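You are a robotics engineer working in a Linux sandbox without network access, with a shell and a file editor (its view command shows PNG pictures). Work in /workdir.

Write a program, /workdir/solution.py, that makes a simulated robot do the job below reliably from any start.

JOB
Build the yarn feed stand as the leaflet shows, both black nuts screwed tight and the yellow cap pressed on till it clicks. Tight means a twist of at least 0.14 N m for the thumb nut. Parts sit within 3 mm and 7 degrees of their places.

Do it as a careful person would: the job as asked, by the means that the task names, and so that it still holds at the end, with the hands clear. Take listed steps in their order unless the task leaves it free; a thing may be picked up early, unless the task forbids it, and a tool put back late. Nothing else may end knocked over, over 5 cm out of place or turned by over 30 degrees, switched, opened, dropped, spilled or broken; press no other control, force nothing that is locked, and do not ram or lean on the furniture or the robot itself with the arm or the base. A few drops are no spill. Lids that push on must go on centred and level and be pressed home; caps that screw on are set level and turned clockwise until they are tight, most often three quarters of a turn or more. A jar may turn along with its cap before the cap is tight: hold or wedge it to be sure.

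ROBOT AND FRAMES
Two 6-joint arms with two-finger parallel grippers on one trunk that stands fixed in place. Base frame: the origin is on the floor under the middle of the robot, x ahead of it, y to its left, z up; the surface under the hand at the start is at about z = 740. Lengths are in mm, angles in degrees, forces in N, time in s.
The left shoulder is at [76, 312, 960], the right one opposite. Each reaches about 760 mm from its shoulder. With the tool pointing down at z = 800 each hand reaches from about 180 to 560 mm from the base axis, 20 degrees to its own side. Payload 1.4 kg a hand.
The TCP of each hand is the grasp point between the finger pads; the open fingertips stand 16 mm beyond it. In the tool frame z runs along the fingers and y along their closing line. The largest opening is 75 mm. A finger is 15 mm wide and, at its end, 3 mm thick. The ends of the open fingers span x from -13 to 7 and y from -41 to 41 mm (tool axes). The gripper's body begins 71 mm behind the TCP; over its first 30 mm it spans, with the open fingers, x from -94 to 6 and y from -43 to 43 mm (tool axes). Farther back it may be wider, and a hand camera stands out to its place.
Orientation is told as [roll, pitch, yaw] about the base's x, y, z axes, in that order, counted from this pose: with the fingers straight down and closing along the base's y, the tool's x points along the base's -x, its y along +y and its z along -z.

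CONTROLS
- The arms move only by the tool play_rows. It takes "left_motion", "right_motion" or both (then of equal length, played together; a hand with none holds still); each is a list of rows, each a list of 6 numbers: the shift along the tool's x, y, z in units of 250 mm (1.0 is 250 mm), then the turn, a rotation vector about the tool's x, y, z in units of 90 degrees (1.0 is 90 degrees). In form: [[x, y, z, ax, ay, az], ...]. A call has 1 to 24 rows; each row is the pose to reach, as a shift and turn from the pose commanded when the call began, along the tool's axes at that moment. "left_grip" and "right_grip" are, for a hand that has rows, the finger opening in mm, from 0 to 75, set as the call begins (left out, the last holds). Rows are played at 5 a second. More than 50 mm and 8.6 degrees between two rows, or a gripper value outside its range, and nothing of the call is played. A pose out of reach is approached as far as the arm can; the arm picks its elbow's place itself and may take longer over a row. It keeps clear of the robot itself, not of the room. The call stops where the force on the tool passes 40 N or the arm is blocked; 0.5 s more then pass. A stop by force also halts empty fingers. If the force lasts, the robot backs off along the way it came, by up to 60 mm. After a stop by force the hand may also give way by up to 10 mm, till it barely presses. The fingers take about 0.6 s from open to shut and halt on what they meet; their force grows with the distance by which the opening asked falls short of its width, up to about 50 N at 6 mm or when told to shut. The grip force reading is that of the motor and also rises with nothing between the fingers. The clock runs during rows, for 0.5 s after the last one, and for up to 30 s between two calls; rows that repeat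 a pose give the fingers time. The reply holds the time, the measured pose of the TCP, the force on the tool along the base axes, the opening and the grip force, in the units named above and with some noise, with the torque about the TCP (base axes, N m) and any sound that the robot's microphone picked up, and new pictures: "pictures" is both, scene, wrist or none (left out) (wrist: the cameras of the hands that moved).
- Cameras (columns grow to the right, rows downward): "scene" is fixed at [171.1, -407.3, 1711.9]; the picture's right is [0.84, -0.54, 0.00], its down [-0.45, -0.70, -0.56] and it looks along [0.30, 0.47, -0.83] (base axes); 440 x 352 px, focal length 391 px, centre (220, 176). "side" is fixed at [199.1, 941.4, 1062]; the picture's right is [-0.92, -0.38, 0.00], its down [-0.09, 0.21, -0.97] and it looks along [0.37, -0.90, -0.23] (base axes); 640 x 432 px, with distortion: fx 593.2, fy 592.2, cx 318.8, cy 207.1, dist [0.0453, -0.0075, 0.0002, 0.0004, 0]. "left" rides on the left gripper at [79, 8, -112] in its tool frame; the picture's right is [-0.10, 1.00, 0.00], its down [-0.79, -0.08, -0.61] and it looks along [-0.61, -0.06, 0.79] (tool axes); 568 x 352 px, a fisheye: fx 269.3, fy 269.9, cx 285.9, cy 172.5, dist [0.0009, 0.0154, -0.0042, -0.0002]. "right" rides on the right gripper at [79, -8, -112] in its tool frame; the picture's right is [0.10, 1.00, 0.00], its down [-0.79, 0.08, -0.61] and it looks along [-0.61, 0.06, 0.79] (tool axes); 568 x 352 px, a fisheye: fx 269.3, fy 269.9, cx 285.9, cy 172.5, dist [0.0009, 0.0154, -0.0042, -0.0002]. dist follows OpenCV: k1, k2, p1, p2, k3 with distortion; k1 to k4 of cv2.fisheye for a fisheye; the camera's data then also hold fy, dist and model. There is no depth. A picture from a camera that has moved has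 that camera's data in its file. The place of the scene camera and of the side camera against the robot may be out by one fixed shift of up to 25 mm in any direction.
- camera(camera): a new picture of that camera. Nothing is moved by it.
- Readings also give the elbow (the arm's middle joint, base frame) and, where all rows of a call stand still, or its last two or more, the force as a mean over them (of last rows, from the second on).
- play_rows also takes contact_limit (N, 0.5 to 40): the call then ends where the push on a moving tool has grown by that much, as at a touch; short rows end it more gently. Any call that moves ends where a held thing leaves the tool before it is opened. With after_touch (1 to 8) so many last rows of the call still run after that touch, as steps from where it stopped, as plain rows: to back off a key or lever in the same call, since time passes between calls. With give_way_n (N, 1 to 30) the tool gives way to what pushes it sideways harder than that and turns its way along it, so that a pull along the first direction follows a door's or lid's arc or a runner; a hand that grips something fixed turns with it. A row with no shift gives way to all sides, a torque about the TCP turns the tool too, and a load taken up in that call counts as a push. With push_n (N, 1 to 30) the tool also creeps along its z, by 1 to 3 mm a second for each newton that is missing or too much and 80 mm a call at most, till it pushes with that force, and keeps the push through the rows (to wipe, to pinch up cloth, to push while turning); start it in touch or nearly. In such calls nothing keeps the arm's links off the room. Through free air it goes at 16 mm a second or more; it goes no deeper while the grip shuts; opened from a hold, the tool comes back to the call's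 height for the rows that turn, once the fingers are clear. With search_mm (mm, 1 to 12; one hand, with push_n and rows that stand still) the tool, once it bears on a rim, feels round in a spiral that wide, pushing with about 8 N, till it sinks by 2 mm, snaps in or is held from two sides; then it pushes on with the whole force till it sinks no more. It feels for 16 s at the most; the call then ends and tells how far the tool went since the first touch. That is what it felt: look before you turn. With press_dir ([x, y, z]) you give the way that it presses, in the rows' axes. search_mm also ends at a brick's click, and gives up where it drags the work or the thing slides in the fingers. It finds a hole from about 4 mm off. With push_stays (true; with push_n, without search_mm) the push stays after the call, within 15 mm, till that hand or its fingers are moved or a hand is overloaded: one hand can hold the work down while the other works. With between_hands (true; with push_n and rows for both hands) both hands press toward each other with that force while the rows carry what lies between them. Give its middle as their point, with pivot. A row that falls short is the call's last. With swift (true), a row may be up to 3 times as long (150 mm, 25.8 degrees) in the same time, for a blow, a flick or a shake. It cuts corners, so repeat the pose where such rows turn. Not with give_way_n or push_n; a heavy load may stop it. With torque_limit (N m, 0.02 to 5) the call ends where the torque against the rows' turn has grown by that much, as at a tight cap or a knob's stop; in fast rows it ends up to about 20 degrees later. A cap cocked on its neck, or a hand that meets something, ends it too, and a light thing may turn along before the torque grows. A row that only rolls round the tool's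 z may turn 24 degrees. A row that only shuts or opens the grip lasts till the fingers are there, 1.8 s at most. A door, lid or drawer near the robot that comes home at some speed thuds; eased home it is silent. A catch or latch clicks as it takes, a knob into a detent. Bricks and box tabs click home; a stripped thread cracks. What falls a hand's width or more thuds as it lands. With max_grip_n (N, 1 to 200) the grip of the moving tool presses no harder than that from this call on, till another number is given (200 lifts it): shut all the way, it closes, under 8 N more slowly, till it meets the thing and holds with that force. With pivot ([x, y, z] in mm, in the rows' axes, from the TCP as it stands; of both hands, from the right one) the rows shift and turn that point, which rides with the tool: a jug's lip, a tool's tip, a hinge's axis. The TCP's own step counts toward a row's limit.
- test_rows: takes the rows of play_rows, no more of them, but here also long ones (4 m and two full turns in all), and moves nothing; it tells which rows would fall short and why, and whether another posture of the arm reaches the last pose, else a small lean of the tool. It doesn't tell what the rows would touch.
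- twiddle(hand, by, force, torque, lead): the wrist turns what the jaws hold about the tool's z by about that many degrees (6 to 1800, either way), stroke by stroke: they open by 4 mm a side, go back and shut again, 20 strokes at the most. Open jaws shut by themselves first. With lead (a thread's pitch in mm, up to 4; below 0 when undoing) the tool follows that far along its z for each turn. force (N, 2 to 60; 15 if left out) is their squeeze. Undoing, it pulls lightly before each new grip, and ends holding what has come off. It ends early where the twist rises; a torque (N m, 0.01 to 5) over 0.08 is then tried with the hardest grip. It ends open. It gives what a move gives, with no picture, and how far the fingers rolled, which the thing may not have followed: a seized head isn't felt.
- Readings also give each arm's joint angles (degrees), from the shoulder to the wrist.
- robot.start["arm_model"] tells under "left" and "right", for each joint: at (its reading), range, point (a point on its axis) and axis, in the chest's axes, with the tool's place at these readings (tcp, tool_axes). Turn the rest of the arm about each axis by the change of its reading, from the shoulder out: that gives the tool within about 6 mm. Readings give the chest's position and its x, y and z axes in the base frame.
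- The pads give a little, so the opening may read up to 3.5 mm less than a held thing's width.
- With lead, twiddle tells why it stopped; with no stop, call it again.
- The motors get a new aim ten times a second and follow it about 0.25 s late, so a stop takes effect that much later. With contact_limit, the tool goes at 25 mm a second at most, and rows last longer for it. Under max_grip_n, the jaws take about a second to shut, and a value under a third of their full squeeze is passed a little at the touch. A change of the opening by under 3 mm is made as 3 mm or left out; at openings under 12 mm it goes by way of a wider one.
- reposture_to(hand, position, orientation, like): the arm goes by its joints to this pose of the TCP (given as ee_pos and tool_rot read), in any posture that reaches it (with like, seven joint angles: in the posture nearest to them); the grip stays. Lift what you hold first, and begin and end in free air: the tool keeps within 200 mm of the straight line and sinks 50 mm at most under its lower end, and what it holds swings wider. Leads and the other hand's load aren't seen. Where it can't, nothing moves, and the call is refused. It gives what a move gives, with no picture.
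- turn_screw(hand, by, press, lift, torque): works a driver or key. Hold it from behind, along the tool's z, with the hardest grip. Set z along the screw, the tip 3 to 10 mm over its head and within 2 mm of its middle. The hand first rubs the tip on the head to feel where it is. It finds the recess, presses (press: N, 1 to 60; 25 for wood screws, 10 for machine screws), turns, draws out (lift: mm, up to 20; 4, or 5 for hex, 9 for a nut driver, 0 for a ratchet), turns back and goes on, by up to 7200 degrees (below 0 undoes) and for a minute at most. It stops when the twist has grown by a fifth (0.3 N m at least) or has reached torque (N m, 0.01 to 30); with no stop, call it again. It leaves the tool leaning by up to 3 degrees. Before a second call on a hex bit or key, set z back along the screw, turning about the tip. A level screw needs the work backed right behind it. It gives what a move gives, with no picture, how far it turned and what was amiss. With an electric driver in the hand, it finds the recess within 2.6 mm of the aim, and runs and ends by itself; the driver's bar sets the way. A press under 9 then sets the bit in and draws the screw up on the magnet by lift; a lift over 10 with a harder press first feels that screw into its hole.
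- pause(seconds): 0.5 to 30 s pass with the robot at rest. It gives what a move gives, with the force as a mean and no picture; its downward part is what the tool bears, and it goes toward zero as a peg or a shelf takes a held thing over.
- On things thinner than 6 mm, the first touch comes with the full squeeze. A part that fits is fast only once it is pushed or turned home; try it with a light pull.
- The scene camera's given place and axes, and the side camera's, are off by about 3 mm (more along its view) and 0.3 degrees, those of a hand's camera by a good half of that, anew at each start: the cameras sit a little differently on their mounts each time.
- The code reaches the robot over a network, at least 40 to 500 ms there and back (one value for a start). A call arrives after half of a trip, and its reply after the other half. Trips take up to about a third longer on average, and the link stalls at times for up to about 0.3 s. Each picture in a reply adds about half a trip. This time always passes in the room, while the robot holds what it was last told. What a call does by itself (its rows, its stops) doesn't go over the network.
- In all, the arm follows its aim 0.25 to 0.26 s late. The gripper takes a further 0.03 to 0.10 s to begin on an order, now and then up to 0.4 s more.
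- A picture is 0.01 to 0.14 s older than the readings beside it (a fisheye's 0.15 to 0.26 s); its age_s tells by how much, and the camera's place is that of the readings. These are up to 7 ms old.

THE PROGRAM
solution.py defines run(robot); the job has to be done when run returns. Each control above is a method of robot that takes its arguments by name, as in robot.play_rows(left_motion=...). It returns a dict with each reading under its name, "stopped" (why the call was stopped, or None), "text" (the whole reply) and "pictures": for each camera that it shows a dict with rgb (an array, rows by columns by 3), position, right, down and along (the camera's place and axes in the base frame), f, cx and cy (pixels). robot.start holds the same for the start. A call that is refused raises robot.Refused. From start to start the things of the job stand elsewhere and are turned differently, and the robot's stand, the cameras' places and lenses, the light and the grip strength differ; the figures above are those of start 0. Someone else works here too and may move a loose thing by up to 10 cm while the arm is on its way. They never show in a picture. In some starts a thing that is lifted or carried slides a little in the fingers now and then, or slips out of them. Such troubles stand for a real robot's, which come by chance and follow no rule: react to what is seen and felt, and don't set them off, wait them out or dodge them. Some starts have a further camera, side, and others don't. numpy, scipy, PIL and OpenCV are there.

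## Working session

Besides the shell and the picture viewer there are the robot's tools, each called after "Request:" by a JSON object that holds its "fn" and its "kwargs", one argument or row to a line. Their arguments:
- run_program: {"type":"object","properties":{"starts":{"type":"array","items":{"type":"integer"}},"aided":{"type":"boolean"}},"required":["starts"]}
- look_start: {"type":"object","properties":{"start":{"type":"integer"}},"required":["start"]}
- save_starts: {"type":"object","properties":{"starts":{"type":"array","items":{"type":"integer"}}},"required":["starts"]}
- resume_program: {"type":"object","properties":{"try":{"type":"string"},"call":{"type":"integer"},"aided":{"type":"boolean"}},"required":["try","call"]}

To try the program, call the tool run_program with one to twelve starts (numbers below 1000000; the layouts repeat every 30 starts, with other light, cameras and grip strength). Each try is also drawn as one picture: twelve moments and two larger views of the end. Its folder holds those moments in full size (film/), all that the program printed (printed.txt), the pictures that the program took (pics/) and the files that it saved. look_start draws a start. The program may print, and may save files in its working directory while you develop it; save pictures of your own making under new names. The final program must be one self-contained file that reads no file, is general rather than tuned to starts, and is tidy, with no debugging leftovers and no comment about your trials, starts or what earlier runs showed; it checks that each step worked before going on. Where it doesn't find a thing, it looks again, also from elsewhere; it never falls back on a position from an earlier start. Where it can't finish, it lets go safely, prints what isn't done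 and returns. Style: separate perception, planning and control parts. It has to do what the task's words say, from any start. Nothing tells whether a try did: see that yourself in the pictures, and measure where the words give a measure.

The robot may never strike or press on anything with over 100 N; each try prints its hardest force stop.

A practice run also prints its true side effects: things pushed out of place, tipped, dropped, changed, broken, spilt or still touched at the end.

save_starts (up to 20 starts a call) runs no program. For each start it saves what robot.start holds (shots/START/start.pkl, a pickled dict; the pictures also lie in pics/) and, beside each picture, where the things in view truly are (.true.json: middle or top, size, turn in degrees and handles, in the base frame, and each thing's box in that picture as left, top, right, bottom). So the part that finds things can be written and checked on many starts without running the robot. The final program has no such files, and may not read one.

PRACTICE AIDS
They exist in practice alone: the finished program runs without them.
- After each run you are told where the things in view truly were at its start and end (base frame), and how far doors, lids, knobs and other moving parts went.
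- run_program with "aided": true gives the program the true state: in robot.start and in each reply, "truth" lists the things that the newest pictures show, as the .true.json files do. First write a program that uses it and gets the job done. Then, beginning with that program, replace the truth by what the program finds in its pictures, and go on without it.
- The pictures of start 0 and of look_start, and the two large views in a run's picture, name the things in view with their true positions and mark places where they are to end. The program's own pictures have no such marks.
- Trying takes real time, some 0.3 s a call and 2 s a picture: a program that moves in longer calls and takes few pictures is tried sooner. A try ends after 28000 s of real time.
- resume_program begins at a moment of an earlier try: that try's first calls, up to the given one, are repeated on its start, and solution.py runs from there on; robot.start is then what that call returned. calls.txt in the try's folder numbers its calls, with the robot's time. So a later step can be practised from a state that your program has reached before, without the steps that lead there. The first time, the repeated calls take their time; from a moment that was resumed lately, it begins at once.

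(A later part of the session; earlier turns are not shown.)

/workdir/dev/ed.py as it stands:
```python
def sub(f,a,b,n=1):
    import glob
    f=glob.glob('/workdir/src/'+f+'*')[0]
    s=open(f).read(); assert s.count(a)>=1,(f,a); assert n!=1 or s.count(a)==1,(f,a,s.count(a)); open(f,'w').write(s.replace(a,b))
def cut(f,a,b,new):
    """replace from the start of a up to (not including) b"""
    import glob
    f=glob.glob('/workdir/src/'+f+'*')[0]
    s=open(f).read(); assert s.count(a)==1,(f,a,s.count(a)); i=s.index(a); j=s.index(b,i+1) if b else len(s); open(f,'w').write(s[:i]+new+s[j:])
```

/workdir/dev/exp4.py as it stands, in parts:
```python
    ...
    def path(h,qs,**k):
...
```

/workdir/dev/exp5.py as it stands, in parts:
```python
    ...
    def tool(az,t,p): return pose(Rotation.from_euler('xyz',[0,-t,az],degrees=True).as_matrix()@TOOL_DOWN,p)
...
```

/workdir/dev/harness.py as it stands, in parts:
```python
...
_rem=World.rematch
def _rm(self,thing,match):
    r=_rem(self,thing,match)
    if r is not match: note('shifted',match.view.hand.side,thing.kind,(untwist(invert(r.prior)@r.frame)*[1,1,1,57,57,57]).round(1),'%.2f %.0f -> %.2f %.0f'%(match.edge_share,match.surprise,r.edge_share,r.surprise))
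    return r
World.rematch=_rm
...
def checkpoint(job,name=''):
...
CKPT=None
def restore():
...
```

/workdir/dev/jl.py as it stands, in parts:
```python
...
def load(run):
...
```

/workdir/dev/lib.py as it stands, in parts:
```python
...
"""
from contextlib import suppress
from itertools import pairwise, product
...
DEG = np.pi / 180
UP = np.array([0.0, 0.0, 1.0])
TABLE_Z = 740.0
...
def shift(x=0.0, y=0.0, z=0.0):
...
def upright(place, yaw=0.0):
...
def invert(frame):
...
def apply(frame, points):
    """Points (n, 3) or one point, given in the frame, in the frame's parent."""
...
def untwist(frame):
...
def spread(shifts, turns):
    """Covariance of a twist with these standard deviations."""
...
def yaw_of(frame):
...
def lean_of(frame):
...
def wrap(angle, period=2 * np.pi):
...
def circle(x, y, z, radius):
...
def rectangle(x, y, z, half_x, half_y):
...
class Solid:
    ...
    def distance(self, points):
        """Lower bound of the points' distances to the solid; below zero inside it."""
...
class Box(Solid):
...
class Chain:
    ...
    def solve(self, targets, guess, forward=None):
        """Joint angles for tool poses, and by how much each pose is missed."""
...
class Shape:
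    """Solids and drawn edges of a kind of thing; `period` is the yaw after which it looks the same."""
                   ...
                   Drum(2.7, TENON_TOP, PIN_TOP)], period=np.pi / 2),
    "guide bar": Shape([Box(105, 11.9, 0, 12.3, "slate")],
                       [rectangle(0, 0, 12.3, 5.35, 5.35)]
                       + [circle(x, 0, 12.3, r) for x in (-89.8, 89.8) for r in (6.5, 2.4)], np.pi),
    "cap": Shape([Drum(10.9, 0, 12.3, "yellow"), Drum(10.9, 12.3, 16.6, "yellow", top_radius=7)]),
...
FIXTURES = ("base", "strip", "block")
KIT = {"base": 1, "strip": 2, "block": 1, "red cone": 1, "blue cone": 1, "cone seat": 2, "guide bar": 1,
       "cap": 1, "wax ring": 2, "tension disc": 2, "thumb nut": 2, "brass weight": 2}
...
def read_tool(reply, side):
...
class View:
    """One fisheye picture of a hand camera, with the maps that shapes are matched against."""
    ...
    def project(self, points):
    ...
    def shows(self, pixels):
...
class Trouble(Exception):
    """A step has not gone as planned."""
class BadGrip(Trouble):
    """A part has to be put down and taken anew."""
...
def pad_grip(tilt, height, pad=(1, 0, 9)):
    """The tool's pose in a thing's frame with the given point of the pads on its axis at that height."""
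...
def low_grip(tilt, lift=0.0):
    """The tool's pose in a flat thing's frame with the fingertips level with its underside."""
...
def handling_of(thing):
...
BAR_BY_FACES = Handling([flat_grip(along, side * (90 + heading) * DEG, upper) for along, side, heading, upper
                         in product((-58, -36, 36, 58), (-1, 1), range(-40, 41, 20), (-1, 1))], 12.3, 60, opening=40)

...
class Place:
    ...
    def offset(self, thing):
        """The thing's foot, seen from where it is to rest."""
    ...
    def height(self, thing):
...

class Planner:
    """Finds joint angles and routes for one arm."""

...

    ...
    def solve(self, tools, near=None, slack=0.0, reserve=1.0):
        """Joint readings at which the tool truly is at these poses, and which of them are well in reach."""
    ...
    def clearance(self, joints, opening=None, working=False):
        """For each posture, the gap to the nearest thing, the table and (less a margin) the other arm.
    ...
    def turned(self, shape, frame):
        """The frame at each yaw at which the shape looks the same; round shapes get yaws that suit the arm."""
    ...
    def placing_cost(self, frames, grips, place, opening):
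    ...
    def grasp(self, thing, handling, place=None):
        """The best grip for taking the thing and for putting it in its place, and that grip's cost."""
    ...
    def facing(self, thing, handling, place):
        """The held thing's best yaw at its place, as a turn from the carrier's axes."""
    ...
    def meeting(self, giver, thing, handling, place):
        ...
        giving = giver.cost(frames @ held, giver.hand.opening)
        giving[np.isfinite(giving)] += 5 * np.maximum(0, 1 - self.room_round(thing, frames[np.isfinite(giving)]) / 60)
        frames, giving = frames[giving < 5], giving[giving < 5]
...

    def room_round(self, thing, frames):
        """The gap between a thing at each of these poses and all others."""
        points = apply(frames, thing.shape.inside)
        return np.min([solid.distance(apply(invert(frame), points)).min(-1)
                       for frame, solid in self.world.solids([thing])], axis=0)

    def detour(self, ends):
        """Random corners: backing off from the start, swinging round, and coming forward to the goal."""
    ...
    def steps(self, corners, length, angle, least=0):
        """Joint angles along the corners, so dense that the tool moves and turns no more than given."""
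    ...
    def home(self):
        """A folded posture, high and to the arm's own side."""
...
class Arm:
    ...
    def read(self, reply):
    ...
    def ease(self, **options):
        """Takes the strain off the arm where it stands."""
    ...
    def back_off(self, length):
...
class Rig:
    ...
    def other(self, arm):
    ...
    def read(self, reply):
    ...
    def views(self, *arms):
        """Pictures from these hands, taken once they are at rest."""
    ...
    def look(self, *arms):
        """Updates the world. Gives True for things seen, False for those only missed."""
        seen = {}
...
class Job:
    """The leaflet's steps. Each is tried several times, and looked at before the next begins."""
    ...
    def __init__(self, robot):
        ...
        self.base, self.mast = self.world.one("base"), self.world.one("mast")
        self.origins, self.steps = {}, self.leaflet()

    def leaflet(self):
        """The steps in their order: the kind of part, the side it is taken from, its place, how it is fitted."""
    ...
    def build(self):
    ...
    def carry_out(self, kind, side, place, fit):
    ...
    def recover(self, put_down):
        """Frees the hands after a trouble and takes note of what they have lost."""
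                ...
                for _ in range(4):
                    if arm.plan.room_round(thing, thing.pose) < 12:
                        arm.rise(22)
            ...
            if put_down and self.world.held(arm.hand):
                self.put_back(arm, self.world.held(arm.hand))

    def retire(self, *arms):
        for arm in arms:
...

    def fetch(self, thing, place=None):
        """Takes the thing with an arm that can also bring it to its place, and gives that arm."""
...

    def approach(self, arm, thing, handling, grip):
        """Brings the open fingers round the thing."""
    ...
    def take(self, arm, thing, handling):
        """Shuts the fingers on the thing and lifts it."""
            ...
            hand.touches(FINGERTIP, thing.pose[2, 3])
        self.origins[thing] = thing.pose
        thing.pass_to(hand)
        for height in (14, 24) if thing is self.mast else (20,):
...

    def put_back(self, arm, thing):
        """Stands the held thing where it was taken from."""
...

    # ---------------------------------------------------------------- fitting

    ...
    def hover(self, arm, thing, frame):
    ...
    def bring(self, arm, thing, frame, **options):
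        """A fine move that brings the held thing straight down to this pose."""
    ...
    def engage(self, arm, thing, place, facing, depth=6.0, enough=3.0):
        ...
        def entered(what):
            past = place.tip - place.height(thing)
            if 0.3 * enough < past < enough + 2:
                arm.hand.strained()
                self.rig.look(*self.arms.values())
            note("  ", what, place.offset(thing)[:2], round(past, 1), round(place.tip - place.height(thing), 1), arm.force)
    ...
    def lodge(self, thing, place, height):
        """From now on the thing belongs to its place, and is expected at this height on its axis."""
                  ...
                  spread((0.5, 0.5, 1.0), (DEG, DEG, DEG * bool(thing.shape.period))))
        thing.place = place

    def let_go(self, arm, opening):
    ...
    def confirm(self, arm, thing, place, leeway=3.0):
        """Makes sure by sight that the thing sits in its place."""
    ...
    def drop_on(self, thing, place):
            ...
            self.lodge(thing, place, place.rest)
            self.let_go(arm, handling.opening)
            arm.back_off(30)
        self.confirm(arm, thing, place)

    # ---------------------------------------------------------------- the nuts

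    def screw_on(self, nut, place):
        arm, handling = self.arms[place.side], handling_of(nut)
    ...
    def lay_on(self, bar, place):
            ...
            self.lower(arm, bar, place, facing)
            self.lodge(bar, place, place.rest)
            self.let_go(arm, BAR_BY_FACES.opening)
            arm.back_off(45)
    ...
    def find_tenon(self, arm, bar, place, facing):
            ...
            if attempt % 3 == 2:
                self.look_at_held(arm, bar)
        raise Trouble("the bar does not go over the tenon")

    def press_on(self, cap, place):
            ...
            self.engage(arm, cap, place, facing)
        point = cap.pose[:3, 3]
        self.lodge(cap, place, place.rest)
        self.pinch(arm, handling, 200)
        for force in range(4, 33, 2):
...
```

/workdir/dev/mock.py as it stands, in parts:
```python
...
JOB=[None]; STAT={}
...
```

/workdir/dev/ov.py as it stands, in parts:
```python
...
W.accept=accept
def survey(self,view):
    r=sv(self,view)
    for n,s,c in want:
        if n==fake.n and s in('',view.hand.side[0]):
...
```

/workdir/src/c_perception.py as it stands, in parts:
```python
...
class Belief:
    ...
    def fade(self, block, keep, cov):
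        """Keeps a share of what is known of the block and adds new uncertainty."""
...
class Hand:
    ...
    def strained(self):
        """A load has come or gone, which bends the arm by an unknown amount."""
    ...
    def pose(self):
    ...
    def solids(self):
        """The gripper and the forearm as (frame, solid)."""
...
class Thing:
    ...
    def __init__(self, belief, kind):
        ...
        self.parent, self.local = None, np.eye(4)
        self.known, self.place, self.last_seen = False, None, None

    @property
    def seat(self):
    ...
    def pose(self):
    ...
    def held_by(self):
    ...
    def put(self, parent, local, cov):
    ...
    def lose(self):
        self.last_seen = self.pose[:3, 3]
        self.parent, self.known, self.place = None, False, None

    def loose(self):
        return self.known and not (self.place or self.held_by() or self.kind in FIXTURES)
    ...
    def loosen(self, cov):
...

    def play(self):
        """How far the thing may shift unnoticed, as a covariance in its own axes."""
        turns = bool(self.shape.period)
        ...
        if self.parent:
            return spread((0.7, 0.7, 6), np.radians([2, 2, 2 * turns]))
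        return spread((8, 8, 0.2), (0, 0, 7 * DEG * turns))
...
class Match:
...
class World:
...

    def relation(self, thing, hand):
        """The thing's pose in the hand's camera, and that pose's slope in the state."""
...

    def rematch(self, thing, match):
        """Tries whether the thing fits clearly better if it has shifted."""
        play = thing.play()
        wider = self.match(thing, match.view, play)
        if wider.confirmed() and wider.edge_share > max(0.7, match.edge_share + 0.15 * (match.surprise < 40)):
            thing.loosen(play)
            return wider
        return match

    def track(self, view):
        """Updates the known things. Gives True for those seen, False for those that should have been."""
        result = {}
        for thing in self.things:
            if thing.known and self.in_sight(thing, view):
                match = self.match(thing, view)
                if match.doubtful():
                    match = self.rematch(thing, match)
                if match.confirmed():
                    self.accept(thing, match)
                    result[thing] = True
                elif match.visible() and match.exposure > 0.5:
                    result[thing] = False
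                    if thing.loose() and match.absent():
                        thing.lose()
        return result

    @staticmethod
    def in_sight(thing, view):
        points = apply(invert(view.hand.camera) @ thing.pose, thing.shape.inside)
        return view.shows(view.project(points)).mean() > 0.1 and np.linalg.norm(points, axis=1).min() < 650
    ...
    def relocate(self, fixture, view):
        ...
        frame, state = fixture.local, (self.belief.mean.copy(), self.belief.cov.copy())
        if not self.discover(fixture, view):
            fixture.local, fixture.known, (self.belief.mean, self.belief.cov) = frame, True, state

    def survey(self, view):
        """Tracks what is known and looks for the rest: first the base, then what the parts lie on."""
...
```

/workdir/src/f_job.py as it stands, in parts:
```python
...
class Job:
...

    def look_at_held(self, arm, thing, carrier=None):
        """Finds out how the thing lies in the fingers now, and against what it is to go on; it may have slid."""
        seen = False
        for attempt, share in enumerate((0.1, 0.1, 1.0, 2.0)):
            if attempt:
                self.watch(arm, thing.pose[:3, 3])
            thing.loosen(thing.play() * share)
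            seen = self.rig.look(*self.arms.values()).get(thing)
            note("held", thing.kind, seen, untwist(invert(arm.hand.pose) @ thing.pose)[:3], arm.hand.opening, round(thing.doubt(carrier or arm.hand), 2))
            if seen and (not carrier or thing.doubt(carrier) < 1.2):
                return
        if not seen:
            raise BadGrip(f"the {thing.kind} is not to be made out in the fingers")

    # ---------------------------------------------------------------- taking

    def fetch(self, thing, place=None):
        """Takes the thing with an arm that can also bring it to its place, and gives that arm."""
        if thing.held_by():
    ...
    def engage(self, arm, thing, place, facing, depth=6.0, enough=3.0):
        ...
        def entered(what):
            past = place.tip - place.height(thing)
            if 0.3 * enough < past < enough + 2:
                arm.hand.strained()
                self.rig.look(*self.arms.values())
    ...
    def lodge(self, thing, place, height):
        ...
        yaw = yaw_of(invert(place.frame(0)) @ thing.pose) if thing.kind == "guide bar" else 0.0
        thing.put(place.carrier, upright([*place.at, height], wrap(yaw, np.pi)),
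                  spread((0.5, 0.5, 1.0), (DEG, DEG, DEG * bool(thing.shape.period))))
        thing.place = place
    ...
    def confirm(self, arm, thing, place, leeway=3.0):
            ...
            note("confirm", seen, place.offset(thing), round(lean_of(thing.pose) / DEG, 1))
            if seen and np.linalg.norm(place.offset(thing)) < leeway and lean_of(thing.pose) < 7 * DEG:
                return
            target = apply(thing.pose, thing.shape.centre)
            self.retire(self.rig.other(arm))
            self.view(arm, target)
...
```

```bash
cd /workdir && d=$(ls -d runs/021_start49*); grep -n -B14 -A22 "LOST" $d/notes.txt | cut -c1-150 | head -70; cat dev/mock.py
```

```text
193-[374 934]   back [ 0.32  0.27 -1.18]
194-[384 948]   tighten [0.21 0.22 0.24 0.25 0.26 0.28 0.27 0.3  0.29]
195-[387 952] confirm True [ 0.3   0.12 -0.24] 1.2
196-[387 952] checkpoint cone seat left
197-[387 952] plan left cone seat 0.06 15
198-[390 961] shifted left blue cone [-2.2 -3.8  0.2  0.  -0.1  0. ] 0.28 1 -> 0.83 2
199-[390 961] shifted left thumb nut [-1.3  0.   0.9 -0.2  0.9 -0. ] 0.62 4 -> 0.79 5
200-[392 966] shifted left blue cone [ 2.1 -0.5  1.5  0.1 -0.1 -0. ] 0.64 4 -> 0.84 19
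201-[392 966] take cone seat [ 2.96 -0.4   1.99]
202-[394 971] take cone seat [-1.12 -1.02 -0.73]
203-[397 978] shifted left blue cone [-3.1  2.5  2.   0.2 -0.2  0. ] 0.61 17 -> 0.89 19
204-[397 978]   shut True 52.1 [ 3.24  0.01 16.51]
205-[401 987] STOPPED stopped in row 7 (left hand): the held thing left the tool; the comman
206-[403 988] TROUBLE cone seat the left arm did not finish a move: stopped in row 7 (left hand): the held thing left the tool; the commanded pose is 
207:[404 990] LOST cone seat [516. 211. 911.]
208-[405 991] search ['cone seat'] [516.21 210.86 740.  ]
209-[407 995] FOUND cone seat [550. 232. 740.]
210-[407 995] plan left cone seat 0.06 15
211-[409 999] shifted left thumb nut [-1.7 -0.2  0.6  0.4 -0.4 -0. ] 0.69 2 -> 0.88 2
212:[411 1004] LOST cone seat [550. 231. 740.]
213-[411 1004] FOUND cone seat [501. 266. 740.]
214-[411 1004] TROUBLE cone seat the cone seat is not where it was
215-[415 1011] plan left cone seat 0.06 15
216-[419 1019] take cone seat [ 0.19 -1.03  0.34]
217-[422 1025]   shut True 52.8 [ 3.35  0.05 16.41]
218-[427 1037] shifted left blue cone [-2.8 -0.7 -0.9 -0.1 -0.  -0. ] 0.62 9 -> 0.82 2
219-[427 1037] held cone seat True [ 3.5   0.08 16.41] 52.8 0.39
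220-[429 1042] shifted right blue cone [ 3.5  3.3 -0.  -0.  -0.  -0. ] 0.54 7 -> 0.75 2
221-[429 1042] held cone seat True [ 3.3   0.13 16.55] 52.8 0.27
222-[430 1046]    land [ 0.33 -0.76] 6.6 6.6 [-1.9  0.8 -0.8]
223-[431 1048]    lower [ 0.19  0.38 47.47] [-0.02  0.15  0.97]
224-[432 1051]    lower [ 0.15  0.05 19.43] [-0.07 -0.01  1.09]
225-[433 1053]    lower [-0.35  0.33  0.32] [0.24 0.03 4.58]
226-[437 1059] confirm True [ 0.32 -0.28  0.42] 0.1
227-[437 1059] checkpoint cone seat right
228-[437 1059] plan right cone seat 0.13 25
229-[442 1073] take cone seat [ 0.48 -0.24 -1.89]
230-[445 1080]   shut True 52.1 [ 2.78  0.42 16.94]
231-[450 1091] held cone seat True [ 2.61  0.27 17.45] 52.1 0.42
232-[452 1096] held cone seat True [ 2.68  0.21 17.19] 52.1 0.28
233-[453 1101]    land [0.67 0.39] 7.3 7.3 [-3.5 -1.5 -0.4]
234-[454 1103]    lower [-0.17 -0.36 46.13] [-0.06 -0.01  1.59]
"""kinematic dry run of the whole job from the truths: mock.py [-m SEED] [-s steps] layouts"""
import os,sys
os.environ['OMP_NUM_THREADS']=os.environ['OPENBLAS_NUM_THREADS']='1'
sys.path.insert(0,'/workdir/dev'); sys.path.insert(0,'/workdir/tmp')
import lib,time,traceback
from lib import *
from t2 import setup
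lib.checkpoint=lambda *a:None
V='-v' in sys.argv
def note(*w):
    if V: print(*w)
lib.note=note
JOB=[None]; STAT={}
def play(self,aims,opening=None,**k):
    q=self.hand.joints
    for a in aims: q=np.clip(q,a-self.LAG,a+self.LAG)
    STAT['t']+=len(aims)*.2+.8
    self.aim=np.array(aims[-1]); w=self.hand.opening
    if opening is not None:
        w=opening; tip=apply(self.hand.pose,(0,0,6))
        if opening==0:
            for t in JOB[0].world.things:
                if t.known and t.kind not in FIXTURES and t.shape.solids[0].distance(apply(invert(t.pose),tip))<(5 if t.kind=='cap' else 2):
                    w=12.3 if t.kind=='guide bar' and abs(self.hand.pose[2,1])>.7 else handling_of(t).width
        if k.get('max_grip_n')==200: JOB[0].rig.clicks+=0
    self.hand.joints,self.hand.opening=q,w; self.hand.slack=np.clip(q-self.aim,-.45*DEG,.45*DEG)
    JOB[0].rig.clicks+=1
    return None
Arm.play=play
Arm.read=lambda s,r:s.__dict__.update(force=np.zeros(3),torque=np.zeros(3))
Rig.look=lambda self,*a:{t:True for t in self.world.things if t.known}
Thing.doubt=lambda s,o:0.
Thing.centred_in=lambda s,h:None
Hand.touches=lambda *a:None
Job.tighten=lambda *a:True
_turn=getattr(Job,"turn",None)
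Job.turn=lambda self,*a:(_turn(self,*a),a[1][2,3]<TABLE_Z+61.2)[1]
_route=Planner.route
def route(self,goal,*a,**k):
    start=self.hand.joints
    try: c=_route(self,goal,*a,**k)
    except Trouble:
        if V: print('start',start/DEG,'goal',goal/DEG,self.clearance(np.array([start,goal])))
        STAT['fail']=(self,goal); raise
    g=self.clearance(self.steps([start,*c],12,4*DEG)); ends=self.clearance(np.array([start,goal]))
    if g.min()<min(ends.min(),12)-3: STAT['tight'].append('%s %.0f(%.0f,%.0f)'%(sys._getframe(2).f_code.co_name,g.min(),*ends))
    return c
Planner.route=route
def dry(i,steps=None,seed=None):
    j=JOB[0]=setup(i); out=[]; t0=time.time(); STAT.update(t=0,tight=[])
    for a in j.arms.values(): a.hand.joints=a.aim=a.plan.home()
    rng=np.random.default_rng(seed)
    for n,(kind,side,place,fit) in enumerate(j.steps):
        c=[t for t in j.world.all(kind) if t.loose()]
        if not c: out.append('no '+kind); continue
        th=max(c,key=lambda t:t.pose[1,3]*j.arms[side].plan.outward)
        if steps and n not in steps: j.lodge(th,place,place.rest); continue
        if seed is not None and kind!='mast':
            for _ in range(200):
                a=rng.uniform(0,7); f=shift(*(rng.uniform(40,100)*np.array([np.cos(a),np.sin(a)])))@th.pose@upright([0,0,0],rng.uniform(-.5,.5))
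                f[2,3]=j.world.support(f[None,:3,3])[0]
                if j.arms['left'].plan.room_round(th,f[None]@shift(z=2.1))[0]>(12 if f[2,3]==TABLE_Z else 2.5) and f[0,3]<760: th.local=f; break
        at=th.pose[:3,3].round()
        try: fit(th,place)
        except Trouble as e:
            out.append('%d %s: %s [%s]'%(n,at[:2],e,'>'.join(f.name for f in traceback.extract_tb(e.__traceback__)[2:-1])))
            if V: raise
            j.lodge(th,place,place.rest)
            for a in j.arms.values(): a.hand.joints=a.aim=a.plan.home()
    if out or STAT['tight'] or V: print(i,'sim %.0f cpu %.0f'%(STAT['t'],time.time()-t0),out,STAT['tight'],flush=True)
if __name__=='__main__':
    a=[x for x in sys.argv[1:] if x!='-v']; seed=steps=None
    while a and a[0][0]=='-':
        if a[0]=='-m': seed=int(a[1])
        else: steps=list(map(int,a[1].split(',')))
        a=a[2:]
    for i in map(int,a) if a else range(30): dry(i,steps,None if seed is None else seed+i)
```

```bash
cd /workdir && cp -r src tmp/src_v4 && cat > tmp/e1.py <<'E'
import sys; sys.path.insert(0,'/workdir/dev')
from ed import *
sub('b','''Shape([Box(105, 11.9, 0, 12.3, "slate")],
                       [rectangle(0, 0, 12.3, 5.35, 5.35)]
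                       + [circle(x, 0, 12.3, r) for x in (-89.8, 89.8) for r in (6.5, 2.4)], np.pi),''',
'''Shape([Box(105, 11.9, 0, 12.9, "slate")],
                       [rectangle(0, 0, 12.9, 5.35, 5.35)]
                       + [circle(x, 0, 12.9, r) for x in (-89.8, 89.8) for r in (6.5, 2.4)], np.pi),''')
sub('d','12.3, 60, opening=40','12.9, 60, opening=40')
sub('c','''        self.known, self.place, self.last_seen = False, None, None
''','''        self.known, self.last_seen = False, None
        self.place, self.seated = None, False  # where it has been put, and whether it has been seen to sit there
''')
sub('c','''        self.parent, self.known, self.place = None, False, None
''','''        self.parent, self.known, self.place, self.seated = None, False, None, False
''')
sub('c','''    def play(self):
        """How far''','''    def nudged(self):
        """A seated thing has been touched, and may lean otherwise within the play of its seat."""
        if self.seated:
            self.belief.fade(self.block, 0.3, spread(0.25, np.radians([0.6, 0.6, 0.3])))

    def play(self):
        """How far''')
sub('c','''np.radians([2, 2, 2 * turns]))''','''np.radians([2, 2, 0]))''')
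cut('c','    def rematch(self, thing, match):','    @staticmethod\n    def in_sight','''    def rematch(self, thing, match):
        """Tries whether the thing fits clearly better if it has shifted, and if so takes that in."""
        play = thing.play()
        wider = self.match(thing, match.view, play)
        better = wider.confirmed() and wider.edge_share > max(0.7, match.edge_share + 0.15 * (match.surprise < 40))
        if better:
            thing.loosen(play)
            self.accept(thing, wider)
        return better

    def track(self, thing, views, may_shift=True):
        """Updates a known thing. Gives True if it is seen, False if it should have been, else None."""
        seen = None
        for view in views:
            match = self.match(thing, view)
            if may_shift and not thing.seated and match.doubtful() and self.rematch(thing, match):
                self.track(thing, [other for other in views if other is not view], may_shift=False)
                return True
            if match.confirmed():
                self.accept(thing, match)
                seen = True
            elif not seen and match.visible() and match.exposure > 0.5:
                seen = False
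                if may_shift and thing.loose() and match.absent():
                    thing.lose()
                    break
        return seen

''')
cut('c','    def survey(self, view):',None,'''    def survey(self, views):
        """Tracks what is known and looks for the rest. Tells for each thing what tracking has given."""
        seen = {thing: self.track(thing, [view for view in views if self.in_sight(thing, view)])
                for thing in self.things if thing.known}
        for view in views:
            for thing in seen:
                if thing.kind in FIXTURES and seen[thing] is False:
                    self.relocate(thing, view)
            seen.update(dict.fromkeys(self.discover_all(view), True))
        return seen

    def discover_all(self, view):
        """Looks for the missing things, first for the base and for what the parts lie on; gives those found."""
        missing = [thing for thing in self.things if not thing.known]
        for kind in KIT:
            first = {"base": [], "strip": self.all("base")}.get(kind, self.all("base") + self.all("strip"))
            for thing in self.all(kind):
                if not thing.known and all(other.known for other in first) and not self.discover(thing, view):
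                    break
        if not self.one("mast").known:
            self.discover_mast(view)
        return [thing for thing in missing if thing.known]
''')
cut('e','''        """Updates the world. Gives True''',None,'''        """Updates the world. Gives True for things seen, False for those that should have been."""
        return self.world.survey(self.views(*arms))
''')
cut('f','    def look_at_held(','    # ---------------------------------------------------------------- taking','''    def look_at_held(self, arm, thing, carrier=None):
        """Finds out how the thing lies in the fingers now, and against what it is to go on; it may have slid."""
        seen, carrier_seen = False, not carrier
        for attempt, share in enumerate((0.1, 0.1, 1.0, 2.0)):
            if attempt:
                self.watch(arm, thing.pose[:3, 3])
            thing.loosen(thing.play() * share)
            sights = self.rig.look(*self.arms.values())
            seen, carrier_seen = sights.get(thing), carrier_seen or sights.get(carrier)
            note("held", thing.kind, seen, carrier_seen, untwist(invert(arm.hand.pose) @ thing.pose)[:3], arm.hand.opening, round(thing.doubt(carrier or arm.hand), 2))
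            if seen and carrier_seen and (not carrier or thing.doubt(carrier) < 1.2):
                return
        if not seen:
            raise BadGrip(f"the {thing.kind} is not to be made out in the fingers")
        if not carrier_seen:
            raise Trouble(f"the {carrier.kind} is not to be made out")

''')
sub('f','''            past = place.tip - place.height(thing)
            if 0.3''','''            past = place.tip - place.height(thing)
            place.carrier.nudged()
            if 0.3''')
sub('f','''        thing.put(place.carrier, upright([*place.at, height], wrap(yaw, np.pi)),
                  spread((0.5, 0.5, 1.0), (DEG, DEG, DEG * bool(thing.shape.period))))''','''        thing.put(place.carrier, upright([*place.at, height], wrap(yaw, np.pi)),
                  spread((0.4, 0.4, 1.0), (DEG, DEG, 2 * DEG * (thing.kind == "guide bar"))))''')
sub('f','''lean_of(thing.pose) < 7 * DEG:
                return
''','''lean_of(thing.pose) < 7 * DEG:
                thing.seated = True
                return
''')
open('/workdir/src/f_job.py').read()
E
python3 tmp/e1.py && grep -n "seated\|nudged" src/*.py
```

```text
src/c_perception.py:231:        self.place, self.seated = None, False  # where it has been put, and whether it has been seen to sit there
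src/c_perception.py:256:        self.parent, self.known, self.place, self.seated = None, False, None, False
src/c_perception.py:270:    def nudged(self):
src/c_perception.py:271:        """A seated thing has been touched, and may lean otherwise within the play of its seat."""
src/c_perception.py:272:        if self.seated:
src/c_perception.py:520:            if may_shift and not thing.seated and match.doubtful() and self.rematch(thing, match):
src/f_job.py:245:            place.carrier.nudged()
src/f_job.py:299:                thing.seated = True
```

```bash
cd /workdir && cat > tmp/e2.py <<'E'
import sys; sys.path.insert(0,'/workdir/dev')
from ed import *
sub('a','from contextlib import suppress','from contextlib import contextmanager, suppress')
sub('c','''        if not self.discover(fixture, view):
            fixture.local, fixture.known, (self.belief.mean, self.belief.cov) = frame, True, state
''','''        found = self.discover(fixture, view)
        if not found:
            fixture.local, fixture.known, (self.belief.mean, self.belief.cov) = frame, True, state
        return found
''')
sub('c','''                    self.relocate(thing, view)
            seen.update''','''                    seen[thing] = self.relocate(thing, view)
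            seen.update''')
sub('c','''    def loose(self):''','''    @contextmanager
    def supposed(self, frame):
        """For planning, the thing is taken to stand elsewhere for a while."""
        kept, (self.parent, self.local) = (self.parent, self.local), (None, frame)
        yield
        self.parent, self.local = kept

    def loose(self):''')
sub('d','''class Planner:
''','''class Spot(Place):
    """A bare place on the table, given by the pose in which a thing can rest there."""

    def __init__(self, resting):
        super().__init__("table", None, None, None, 0.0, 0.0)
        self.resting = resting

    def frame(self, height):
        return shift(z=height) @ self.resting


class Planner:
''')
cut('d','    def room_round(self, thing, frames):','    def detour(','')
sub('d','self.room_round(thing, frames[np','self.world.room_round(thing, frames[np')
sub('c','''    def relation(self, thing, hand):''','''    def room_round(self, thing, frames):
        """The gap between a thing at each of these poses and all others."""
        points = apply(frames, thing.shape.inside)
        return np.min([solid.distance(apply(invert(frame), points)).min(-1)
                       for frame, solid in self.solids([thing])], axis=0)

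    def relation(self, thing, hand):''')
sub('d','''class Planner:
''','''def bare_spots(world, thing, posture):
    """Spots for a thing on the part of the table that the job takes up; roomy and near ones come first."""
    yaws = np.arange(0, thing.shape.period or 1, 30 * DEG)
    frames = np.array([upright([x, y, TABLE_Z], yaw) @ posture
                       for x, y, yaw in product(range(350, 651, 50), range(-400, 401, 50), yaws)])
    room, way = world.room_round(thing, frames), np.linalg.norm((frames - thing.pose)[:, :2, 3], axis=1)
    return [Spot(frames[i]) for i in np.argsort(way / 5 - np.minimum(room, 110)) if room[i] > 35]


class Planner:
''')
sub('f','arm.plan.room_round(thing, thing.pose)','self.world.room_round(thing, thing.pose)')
sub('f','self.origins, self.steps = {}, self.leaflet()','self.steps = self.leaflet()')
sub('f','''        self.origins[thing] = thing.pose
''','')
sub('f','''                self.put_back(arm, self.world.held(arm.hand))
''','''                self.put_down(arm, self.world.held(arm.hand))
''')
sub('f','''    def retire(self, *arms):''','''    def leave(self):
        """Stands down what the hands still hold, and takes them clear."""
        if any(thing.held_by() for thing in self.world.things):
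            with suppress(Trouble):
                self.recover(put_down=True)
        for arm in self.arms.values():
            with suppress(Trouble):
                self.retire(arm)

    def retire(self, *arms):''')
cut('f','    def fetch(self, thing, place=None):','    def approach(','''    def taker(self, thing, place=None):
        """An arm and a grip that can take the thing and bring it to the place, or None."""
        for arm in sorted(self.arms.values(), key=lambda arm: -arm.plan.outward * thing.pose[1, 3]):
            grip, cost = arm.plan.grasp(thing, handling_of(thing), place)
            if np.isfinite(cost):
                return arm, grip
        return None

    def fetch(self, thing, place=None):
        """Takes the thing with an arm that can also bring it to its place, and gives that arm."""
        if thing.held_by():
            return self.arms[thing.held_by().side]
        while not (found := self.taker(thing, place)):
            self.make_way(thing, place)
        (arm, grip), handling = found, handling_of(thing)
        note("plan", arm.side, thing.kind, round(np.arccos(-grip[2, 2]) / DEG))
        self.retire(self.rig.other(arm))
        self.approach(arm, thing, handling, grip)
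        self.take(arm, thing, handling)
        return arm

    def make_way(self, wanted, place):
        """Moves the wanted thing, or else a loose one that bars the way to it, so that it can be taken."""
        loose = [thing for thing in self.world.things if thing.loose()]
        for thing in sorted(loose, key=lambda thing: np.linalg.norm((thing.pose - wanted.pose)[:3, 3]))[:4]:
            for spot in bare_spots(self.world, thing, np.eye(4))[:40] if self.taker(thing) else ():
                with thing.supposed(spot.resting):
                    helps = self.taker(wanted, place)
                if helps and self.taker(thing, spot):
                    note("aside", thing.kind, spot.resting[:3, 3])
                    return self.set_down(self.fetch(thing, spot), thing, spot)
        raise Trouble(f"the {wanted.kind} is out of reach")

''')
cut('f','    def put_back(self, arm, thing):','    # ---------------------------------------------------------------- fitting','''    def put_down(self, arm, thing):
        """Stands the held thing on the table, if there is a spot for it with this grip."""
        grip = invert(thing.pose) @ arm.hand.pose
        for spot in bare_spots(self.world, thing, np.eye(4)):
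            frames = arm.plan.turned(thing.shape, spot.resting)
            if arm.plan.placing_cost(frames, [grip], spot, handling_of(thing).opening).min() < 3:
                return self.set_down(arm, thing, spot)

    def set_down(self, arm, thing, spot):
        frame = spot.resting @ arm.plan.facing(thing, handling_of(thing), spot)
        self.retire(self.rig.other(arm))
        self.hover(arm, thing, shift(z=12) @ frame)
        with suppress(BadGrip):
            self.look_at_held(arm, thing)
        self.bring(arm, thing, shift(z=6) @ frame)
        self.bring(arm, thing, shift(z=-3) @ frame, learn=False)
        note("set down", (invert(frame) @ thing.pose)[:3, 3], round(lean_of(thing.pose) / DEG, 1))
        thing.put(None, frame, spread((3, 3, 0.2), (0, 0, 3 * DEG * bool(thing.shape.period))))
        self.let_go(arm, handling_of(thing).opening)
        arm.back_off(35)
        if not self.rig.look(*self.arms.values()).get(thing):
            thing.lose()
            raise Trouble(f"the {thing.kind} does not stand where it was put")

''')
sub('f','''        seen, carrier_seen = False, not carrier
''','''        seen, carrier_seen = False, not carrier
        if carrier:
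            carrier.nudged()
''')
sub('f','''            place.carrier.nudged()
            if 0.3 * enough < past < enough + 2:
''','''            if 0.3 * enough < past < enough + 2:
                place.carrier.nudged()
''')
sub('f','''        thing.place = place
''','''        thing.place, thing.seated = place, False

    def check_on(self, arm, thing, place, leeway):
        """Makes sure by sight that the held thing is on its axis and may be let go."""
        arm.ease()
        arm.hand.strained()
        self.look_at_held(arm, thing, place.carrier)
        note("check on", place.offset(thing))
        if np.linalg.norm(place.offset(thing)) > leeway:
            raise Trouble(f"the {thing.kind} has not gone on")
''')
sub('f','''            self.lodge(bar, place, place.rest)
''','''            self.check_on(arm, bar, place, leeway=6)
            self.lodge(bar, place, place.rest)
''')
sub('f','''                self.look_at_held(arm, bar)
        raise''','''                self.look_at_held(arm, bar, place.carrier)
        raise''')
sub('f','''        point = cap.pose[:3, 3]
        self.lodge(cap, place, place.rest)
''','''        point = cap.pose[:3, 3]
''')
sub('f','''                break
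        self.let_go(arm, handling.opening)
        arm.back_off(30)
        self.confirm(arm, cap, place)
        if self.rig.clicks == clicks:
            raise Trouble("the cap has not clicked")
''','''                break
        if self.rig.clicks == clicks and cap.held_by():
            self.check_on(arm, cap, place, leeway=4)
        self.lodge(cap, place, place.rest)
        self.let_go(arm, handling.opening)
        arm.back_off(30)
        self.confirm(arm, cap, place)
        if self.rig.clicks == clicks:
            raise Trouble("the cap has not clicked")


def run(robot):
    job = Job(robot)
    try:
        job.build()
    except Trouble as trouble:
        print(f"Giving up: {trouble}.")
        for kind, _, place, _ in job.steps:
            print(f"Not done: {kind} on the {place.name}.")
    job.leave()
''')
E
python3 tmp/e2.py && python3 - <<'E'
import re
p='/workdir/dev/harness.py'; s=open(p).read()
s=s.replace('''    r=_rem(self,thing,match)
    if r is not match: note('shifted',match.view.hand.side,thing.kind,(untwist(invert(r.prior)@r.frame)*[1,1,1,57,57,57]).round(1),'%.2f %.0f -> %.2f %.0f'%(match.edge_share,match.surprise,r.edge_share,r.surprise))
''','''    b=thing.pose; r=_rem(self,thing,match)
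    if r: note('shifted',match.view.hand.side,thing.kind,(untwist(invert(b)@thing.pose)*[1,1,1,57,57,57]).round(1),'%.2f %.0f'%(match.edge_share,match.surprise))
''')
open(p,'w').write(s)
p='/workdir/dev/ov.py'; s=open(p).read()
s=s.replace('''def survey(self,view):
    r=sv(self,view)
    for n,s,c in want:''','''def survey(self,views):
    r=sv(self,views)
    for view,(n,s,c) in [(v,w) for w in want for v in views]:''')
open(p,'w').write(s)
p='/workdir/dev/mock.py'; s=open(p).read()
s=s.replace("j.arms['left'].plan.room_round","j.world.room_round").replace("<(5 if t.kind=='cap' else 2)","<(8 if t.kind in('cap','thumb nut') else 2)").replace('w=12.3','w=12.9')
open(p,'w').write(s)
E
cat > dev/exp12.py <<'E'
STEPS=range(15)
_co=Job.carry_out
def _carry(self,kind,side,place,fit): checkpoint(self,kind+' '+side); return _co(self,kind,side,place,fit)
Job.carry_out=_carry
_init=Trouble.__init__
def _ti(self,*a): note('TROUBLE',*a); _init(self,*a)
Trouble.__init__=_ti
def experiment(robot):
    if CKPT: j=restore()
    else:
        j=Job(robot); j.survey(); j.steps=[j.steps[i] for i in STEPS]
    try:
        while j.steps:
            j.carry_out(*j.steps[0]); j.steps.pop(0)
        note('DONE')
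    except Trouble as t: print('GAVE UP',t)
    j.leave()
E
python3 dev/build.py lib; time python3 dev/mock.py -v -s 10,11,12 17 2>&1 | cut -c1-150 | grep -v "^  " | tail -30
```

```text
Traceback (most recent call last):
lib.Trouble: the red cone is out of reach
real	0m39.736s
user	0m39.564s
sys	0m0.125s
```

```bash
cd /workdir && cat tmp/t2.py | head -50; cat > tmp/q1.py <<'E'
import sys; sys.path.insert(0,'/workdir/dev'); sys.path.insert(0,'/workdir/tmp')
from mock import *
j=JOB[0]=setup(17)
for a in j.arms.values(): a.hand.joints=a.aim=a.plan.home()
for n,(kind,side,place,fit) in enumerate(j.steps[:10]):
    c=[t for t in j.world.all(kind) if t.loose()]
    th=max(c,key=lambda t:t.pose[1,3]*j.arms[side].plan.outward); j.lodge(th,place,place.rest)
red=j.world.one('red cone'); place=j.steps[10][2]
for t in j.world.things:
    if not t.place: print(t.kind,t.pose[:3,3].round(),t.loose())
print(j.taker(j.mast))
with j.mast.supposed(shift(400,400,740)):
    t=time.time(); print(j.arms['right'].plan.grasp(red,handling_of(red),place),j.arms['right'].plan.grasp(red,handling_of(red)),time.time()-t)
E
python3 tmp/q1.py
```

```text
"""offline planning over all layouts from the truths"""
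import sys,pickle,json,glob,time
sys.path.insert(0,'/workdir/dev')
from lib import *
np.set_printoptions(precision=2,suppress=True,linewidth=200)
def truths(i):
    out={}
    for f in glob.glob(f'/workdir/shots/{i}/pics/*.true.json'):
        for t in json.load(open(f))['things']: out[(t['name'],tuple(t['centre']))]=t
    return list(out.values())
class R: pass
def setup(i):
    r=R(); r.start=pickle.load(open(f'/workdir/shots/{i}/start.pkl','rb')); j=Job(r); w=j.world
    for t in truths(i):
        k={'feed stand base':'base','square mast':'mast','mast cap':'cap'}.get(t['name'],t['name'])
        if k=='yarn cone': k='red cone' if t['centre'][1]<0 else 'blue cone'
        th=[x for x in w.all(k) if not x.known]
        if th: th[0].put(None,upright([*t['centre'][:2],t['foot_top_z'][0]],t['yaw']*DEG),spread(.1,0))
    m=w.one('mast')
    if m.known: w.one('block').put(None,m.pose@shift(z=-6),spread(.1,0))
    return j
def hold(arm,thing,grip):
    q=arm.plan.solve(shift(z=30)@thing.pose@grip)[0]; arm.hand.joints=q
    thing.put(arm.hand,invert(grip),spread(.1,0))
if __name__=='__main__':
  for i in map(int,sys.argv[1:]) if sys.argv[1:] else range(30):
    j=setup(i); w=j.world; out=[]; t0=time.time()
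    for kind,side,place,fit in j.steps:
        c=[t for t in w.all(kind) if t.loose()]
        if not c: out.append('no '+kind); continue
        th=max(c,key=lambda t:t.pose[1,3]*j.arms[side].plan.outward); arm=j.arms[side]; h=handling_of(th)
        for a in j.arms.values(): a.hand.joints=a.plan.home()
        if kind in('thumb nut','mast','guide bar','cap','red cone'):
            g,cost=arm.plan.grasp(th,h,None if kind=='guide bar' else place)
            s='%s %.1f t%d'%(kind.split()[-1],cost,round(np.arccos(-g[2,2])/DEG))
            if kind=='thumb nut':
                hold(arm,th,g)
                try: _,a,b=arm.plan.stroke(place.frame(place.mouth),[g],h.opening); s+=' %d'%round((a-b)/DEG)
                except Trouble: s+=' X'
                th.put(place.carrier,shift(*place.at,place.rest),spread(.1,0)); th.fitted=True
                gg,a,b=arm.plan.stroke(place.frame(place.rest),h.grips,h.opening); s+=' (t%d %d)'%(round(np.arccos(-gg[2,2])/DEG),round((a-b)/DEG))
            if kind=='guide bar':
                sk=askew(g,th.shape); tip=apply(g,FINGERTIP); s+=' sk%d at%d'%(round(sk/DEG),tip[0])
                g=shift(tip[0],0,0)@upright([0,0,0],-sk)@shift(-tip[0],0,0)@g; hold(arm,th,g); arm.hand.opening=23
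                try:
                    f,gr=j.arms['right'].plan.meeting(arm.plan,th,BAR_BY_FACES,place); s+=' meet%s y%d'%(f[:3,3].astype(int),round(yaw_of(f)/DEG))
                    th.put(j.arms['right'].hand,invert(gr),spread(.1,0))
                    s+=' pl %.1f'%j.arms['right'].plan.placing_cost(j.arms['right'].plan.turned(th.shape,place.frame(place.rest)),[gr],place,40).min()
                except Trouble as e: s+=' X'
            out.append(s)
base [511.  30. 740.] False
strip [0. 0. 0.] False
strip [0. 0. 0.] False
block [ 660. -163.  740.] False
red cone [ 779. -136.  740.] True
blue cone [639. 188. 740.] True
guide bar [631. 406. 740.] True
cap [ 484. -239.  740.] True
mast [ 660. -163.  746.] True
(<lib.Arm object at 0x7fa0ce8cfed0>, array([[ -0.  ,  -1.  ,   0.  ,  -0.  ],
       [ -0.64,   0.  ,   0.77,  -0.79],
       [ -0.77,   0.  ,  -0.64, 120.83],
       [  0.  ,   0.  ,   0.  ,   1.  ]]))
(array([[-0.55, -0.81,  0.2 , -1.66],
       [-0.76,  0.59,  0.28, -2.28],
       [-0.34,  0.  , -0.94, 64.97],
       [ 0.  ,  0.  ,  0.  ,  1.  ]]), np.float64(inf)) (array([[-0.55, -0.81,  0.2 , -1.66],
       [-0.76,  0.59,  0.28, -2.28],
       [-0.34,  0.  , -0.94, 64.97],
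       [ 0.  ,  0.  ,  0.  ,  1.  ]]), np.float64(inf)) 0.2619059085845947
```

```bash
cd /workdir && cat >> tmp/q1.py <<'E'
pl=j.arms['right'].plan; h=handling_of(red)
here=pl.turned(red.shape,red.pose)
np.set_printoptions(linewidth=220,precision=0)
with j.mast.supposed(shift(400,400,740)):
  for rise in (0,30):
    tools=np.array([shift(z=rise)@here@g for g in h.grips])
    q,ok=pl.solve(tools,reserve=0)
    print('rise',rise,'j3 (rows tilt 20..80, cols yaw -50..50)'); print(np.where(ok,q[...,2]/DEG,0)[6:].astype(int))
    print('j4'); print(np.where(ok,q[...,3]/DEG,0)[6:].astype(int))
    print('gap'); print(np.where(ok,pl.clearance(q,72,working=True),-99)[6:].astype(int))
E
python3 tmp/q1.py | tail -50
```

```text
       [-0.34,  0.  , -0.94, 64.97],
       [ 0.  ,  0.  ,  0.  ,  1.  ]]), np.float64(inf)) 0.25074028968811035
rise 0 j3 (rows tilt 20..80, cols yaw -50..50)
[[ 0  0  0  0  0  0  0  0  0  0  0]
 [ 0  0  0  0  0  0  0  0  0  0  0]
 [ 0  0  0  0  0  0  0  0  0  0  0]
 [ 0  0  0  0  0  0  0  0  0  0  0]
 [ 0  0  0  0 31 35 31  0  0  0  0]
 [ 0  0  0 30 40 43 40 31  0  0  0]
 [ 0  0  0 37 45 47 45 37  0  0  0]]
j4
[[  0   0   0   0   0   0   0   0   0   0   0]
 [  0   0   0   0   0   0   0   0   0   0   0]
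 [  0   0   0   0   0   0   0   0   0   0   0]
 [  0   0   0   0   0   0   0   0   0   0   0]
 [  0   0   0   0  -6  -9  -6   0   0   0   0]
 [  0   0   0 -12 -18 -20 -18 -12   0   0   0]
 [  0   0   0 -23 -28 -30 -28 -23   0   0   0]]
gap
[[-99 -99 -99 -99 -99 -99 -99 -99 -99 -99 -99]
 [-99 -99 -99 -99 -99 -99 -99 -99 -99 -99 -99]
 [-99 -99 -99 -99 -99 -99 -99 -99 -99 -99 -99]
 [-99 -99 -99 -99 -99 -99 -99 -99 -99 -99 -99]
 [-99 -99 -99 -99 -28 -28 -28 -99 -99 -99 -99]
 [-99 -99 -99 -25 -37 -38 -35 -21 -99 -99 -99]
 [-99 -99 -99 -23 -27 -27 -27 -26 -99 -99 -99]]
rise 30 j3 (rows tilt 20..80, cols yaw -50..50)
[[ 0  0  0  0  0  0  0  0  0  0  0]
 [ 0  0  0  0  0  0  0  0  0  0  0]
 [ 0  0  0  0  0  0  0  0  0  0  0]
 [ 0  0  0  0  0  0  0  0  0  0  0]
 [ 0  0  0  0 33 36 33  0  0  0  0]
 [ 0  0  0 33 42 45 42 33  0  0  0]
 [ 0  0 13 40 48 50 48 40 13  0  0]]
j4
[[  0   0   0   0   0   0   0   0   0   0   0]
 [  0   0   0   0   0   0   0   0   0   0   0]
 [  0   0   0   0   0   0   0   0   0   0   0]
 [  0   0   0   0   0   0   0   0   0   0   0]
 [  0   0   0   0  -4  -6  -4   0   0   0   0]
 [  0   0   0 -10 -16 -18 -16 -10   0   0   0]
 [  0   0  -6 -21 -26 -28 -26 -21  -6   0   0]]
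gap
[[-99 -99 -99 -99 -99 -99 -99 -99 -99 -99 -99]
 [-99 -99 -99 -99 -99 -99 -99 -99 -99 -99 -99]
 [-99 -99 -99 -99 -99 -99 -99 -99 -99 -99 -99]
 [-99 -99 -99 -99 -99 -99 -99 -99 -99 -99 -99]
 [-99 -99 -99 -99   1   1   1 -99 -99 -99 -99]
 [-99 -99 -99 -10 -10 -10 -10 -10 -99 -99 -99]
 [-99 -99  -2 -21 -21 -21 -21 -21  -8 -99 -99]]
```

```bash
cd /workdir && cat > tmp/q2.py <<'E'
import sys; sys.path.insert(0,'/workdir/dev'); sys.path.insert(0,'/workdir/tmp')
from mock import *
np.set_printoptions(linewidth=220,precision=0)
j=JOB[0]=setup(17)
for a in j.arms.values(): a.hand.joints=a.aim=a.plan.home()
for n,(kind,side,place,fit) in enumerate(j.steps[:10]):
    c=[t for t in j.world.all(kind) if t.loose()]
    th=max(c,key=lambda t:t.pose[1,3]*j.arms[side].plan.outward); j.lodge(th,place,place.rest)
red=j.world.one('red cone'); place=j.steps[10][2]
pl=j.arms['right'].plan; here=pl.turned(red.shape,red.pose)[5]
print('block yaw',yaw_of(j.mast.pose)/DEG)
with j.mast.supposed(shift(400,400,740)):
  for name,f in [('h74 p10',lambda t:pad_grip(t,74,(1,0,10))),('h76 p12',lambda t:pad_grip(t,76,(2,0,12))),('core',lambda t:low_grip(t,82))]:
    tilts=np.arange(55,76,2.5)
    tools=np.array([here@f(t*DEG) for t in tilts]); q,ok=pl.solve(tools,reserve=0)
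    print(name,tilts); print('  j3',np.where(ok,q[...,2]/DEG,0)); print('  gap',np.where(ok,pl.clearance(q,72,working=True),-99))
print(pl.chain.points,pl.chain.limits/DEG,pl.chain.rest/DEG,pl.chain.tool[:3,3])
E
python3 tmp/q2.py; python3 dev/ov.py 021_start54 561 566:l@480,290,170 >/dev/null 2>&1; ls runs/021_start54*/pics | sed -n '1,3p;$p'
```

```text
block yaw -115.99999999999528
h74 p10 [55. 58. 60. 62. 65. 68. 70. 72. 75.]
  j3 [ 0.  0.  0. 14. 32. 39. 44. 48. 51.]
  gap [-99. -99. -99.   6.  -0.  -7. -13. -19. -26.]
h76 p12 [55. 58. 60. 62. 65. 68. 70. 72. 75.]
  j3 [ 0.  0.  0. 21. 34. 41. 46. 49. 52.]
  gap [-99. -99. -99.  10.   3.  -3.  -9. -16. -22.]
core [55. 58. 60. 62. 65. 68. 70. 72. 75.]
  j3 [ 0.  0.  0.  0. 30. 38. 44. 48. 51.]
  gap [-99. -99. -99. -99.  16.   9.   3.  -4. -10.]
[[  60. -300.  919.]
 [  77. -290.  960.]
 [ 142. -249. 1213.]
 [ 355. -115. 1213.]
 [ 389.  -94. 1139.]
 [ 356. -115. 1104.]] [[-148.  -88.    2.  -88.    2. -118.]
 [ 173.  118.  175.   88.  178.  118.]] [32. 17. 87. 76. 90. 31.] [ 313. -116.  973.]
000_left.json
000_left.png
000_right.json
731_left.png
```

```bash
cd /workdir && python3 - <<'E'
import pickle,glob,cv2,numpy as np,sys
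sys.path.insert(0,'dev')
from lib import *
d=glob.glob('runs/021_start54*')[0]
S,L=pickle.load(open(d+'/log.pkl','rb'))
ims=[]
for n in (551,566,568,570,580,601,617,640):
    r=L[n-1][2]; p=r['pictures'].get('left')
    if p is None: continue
    class H: table_colour=np.array([80,110,92.])
    v=View(p,H); cam=pose(np.c_[p['right'],p['down'],p['along']],p['position'])
    c=apply(invert(cam)@read_tool(r,'right'),(81,0,-115)); px=v.project(c); rad=24/np.linalg.norm(c)*270
    if not v.shows(px): continue
    s=5; M=np.array([[-s,0,200+s*px[0]],[0,-s,200+s*px[1]]])
    im=cv2.warpAffine(p['rgb'][...,::-1],M,(400,400),flags=cv2.INTER_CUBIC); cv2.circle(im,(200,200),int(rad*s),(0,255,255)); ims.append(im)
print(len(ims)); cv2.imwrite('tmp/m.png',np.hstack(ims[:4]))
E
```

```text
Traceback (most recent call last):
  File "<stdin>", line 11, in <module>
  File "/workdir/dev/lib.py", line 394, in __init__
    self.rgb, self.hsv = raw * gain, cv2.cvtColor(smooth * gain, cv2.COLOR_RGB2HSV)
                                     ~~~~~~~~~~~~^^^^^^^^^^^^^^^^^^^^^^^^^^^^^^^^^^
cv2.error: OpenCV(4.12.0) /io/opencv/modules/imgproc/src/color.simd_helpers.hpp:94: error: (-2:Unspecified error) in function 'cv::impl::{anonymous}::CvtHelper<VScn, VDcn, VDepth, sizePolicy>::CvtHelper(cv::InputArray, cv::OutputArray, int) [with VScn = cv::impl::{anonymous}::Set<3, 4>; VDcn = cv::impl::{anonymous}::Set<3>; VDepth = cv::impl::{anonymous}::Set<0, 5>; cv::impl::{anonymous}::SizePolicy sizePolicy = cv::impl::<unnamed>::NONE; cv::InputArray = const cv::_InputArray&; cv::OutputArray = const cv::_OutputArray&]'
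> Unsupported depth of input image:
>     'VDepth::contains(depth)'
> where
>     'depth' is 6 (CV_64F)
```

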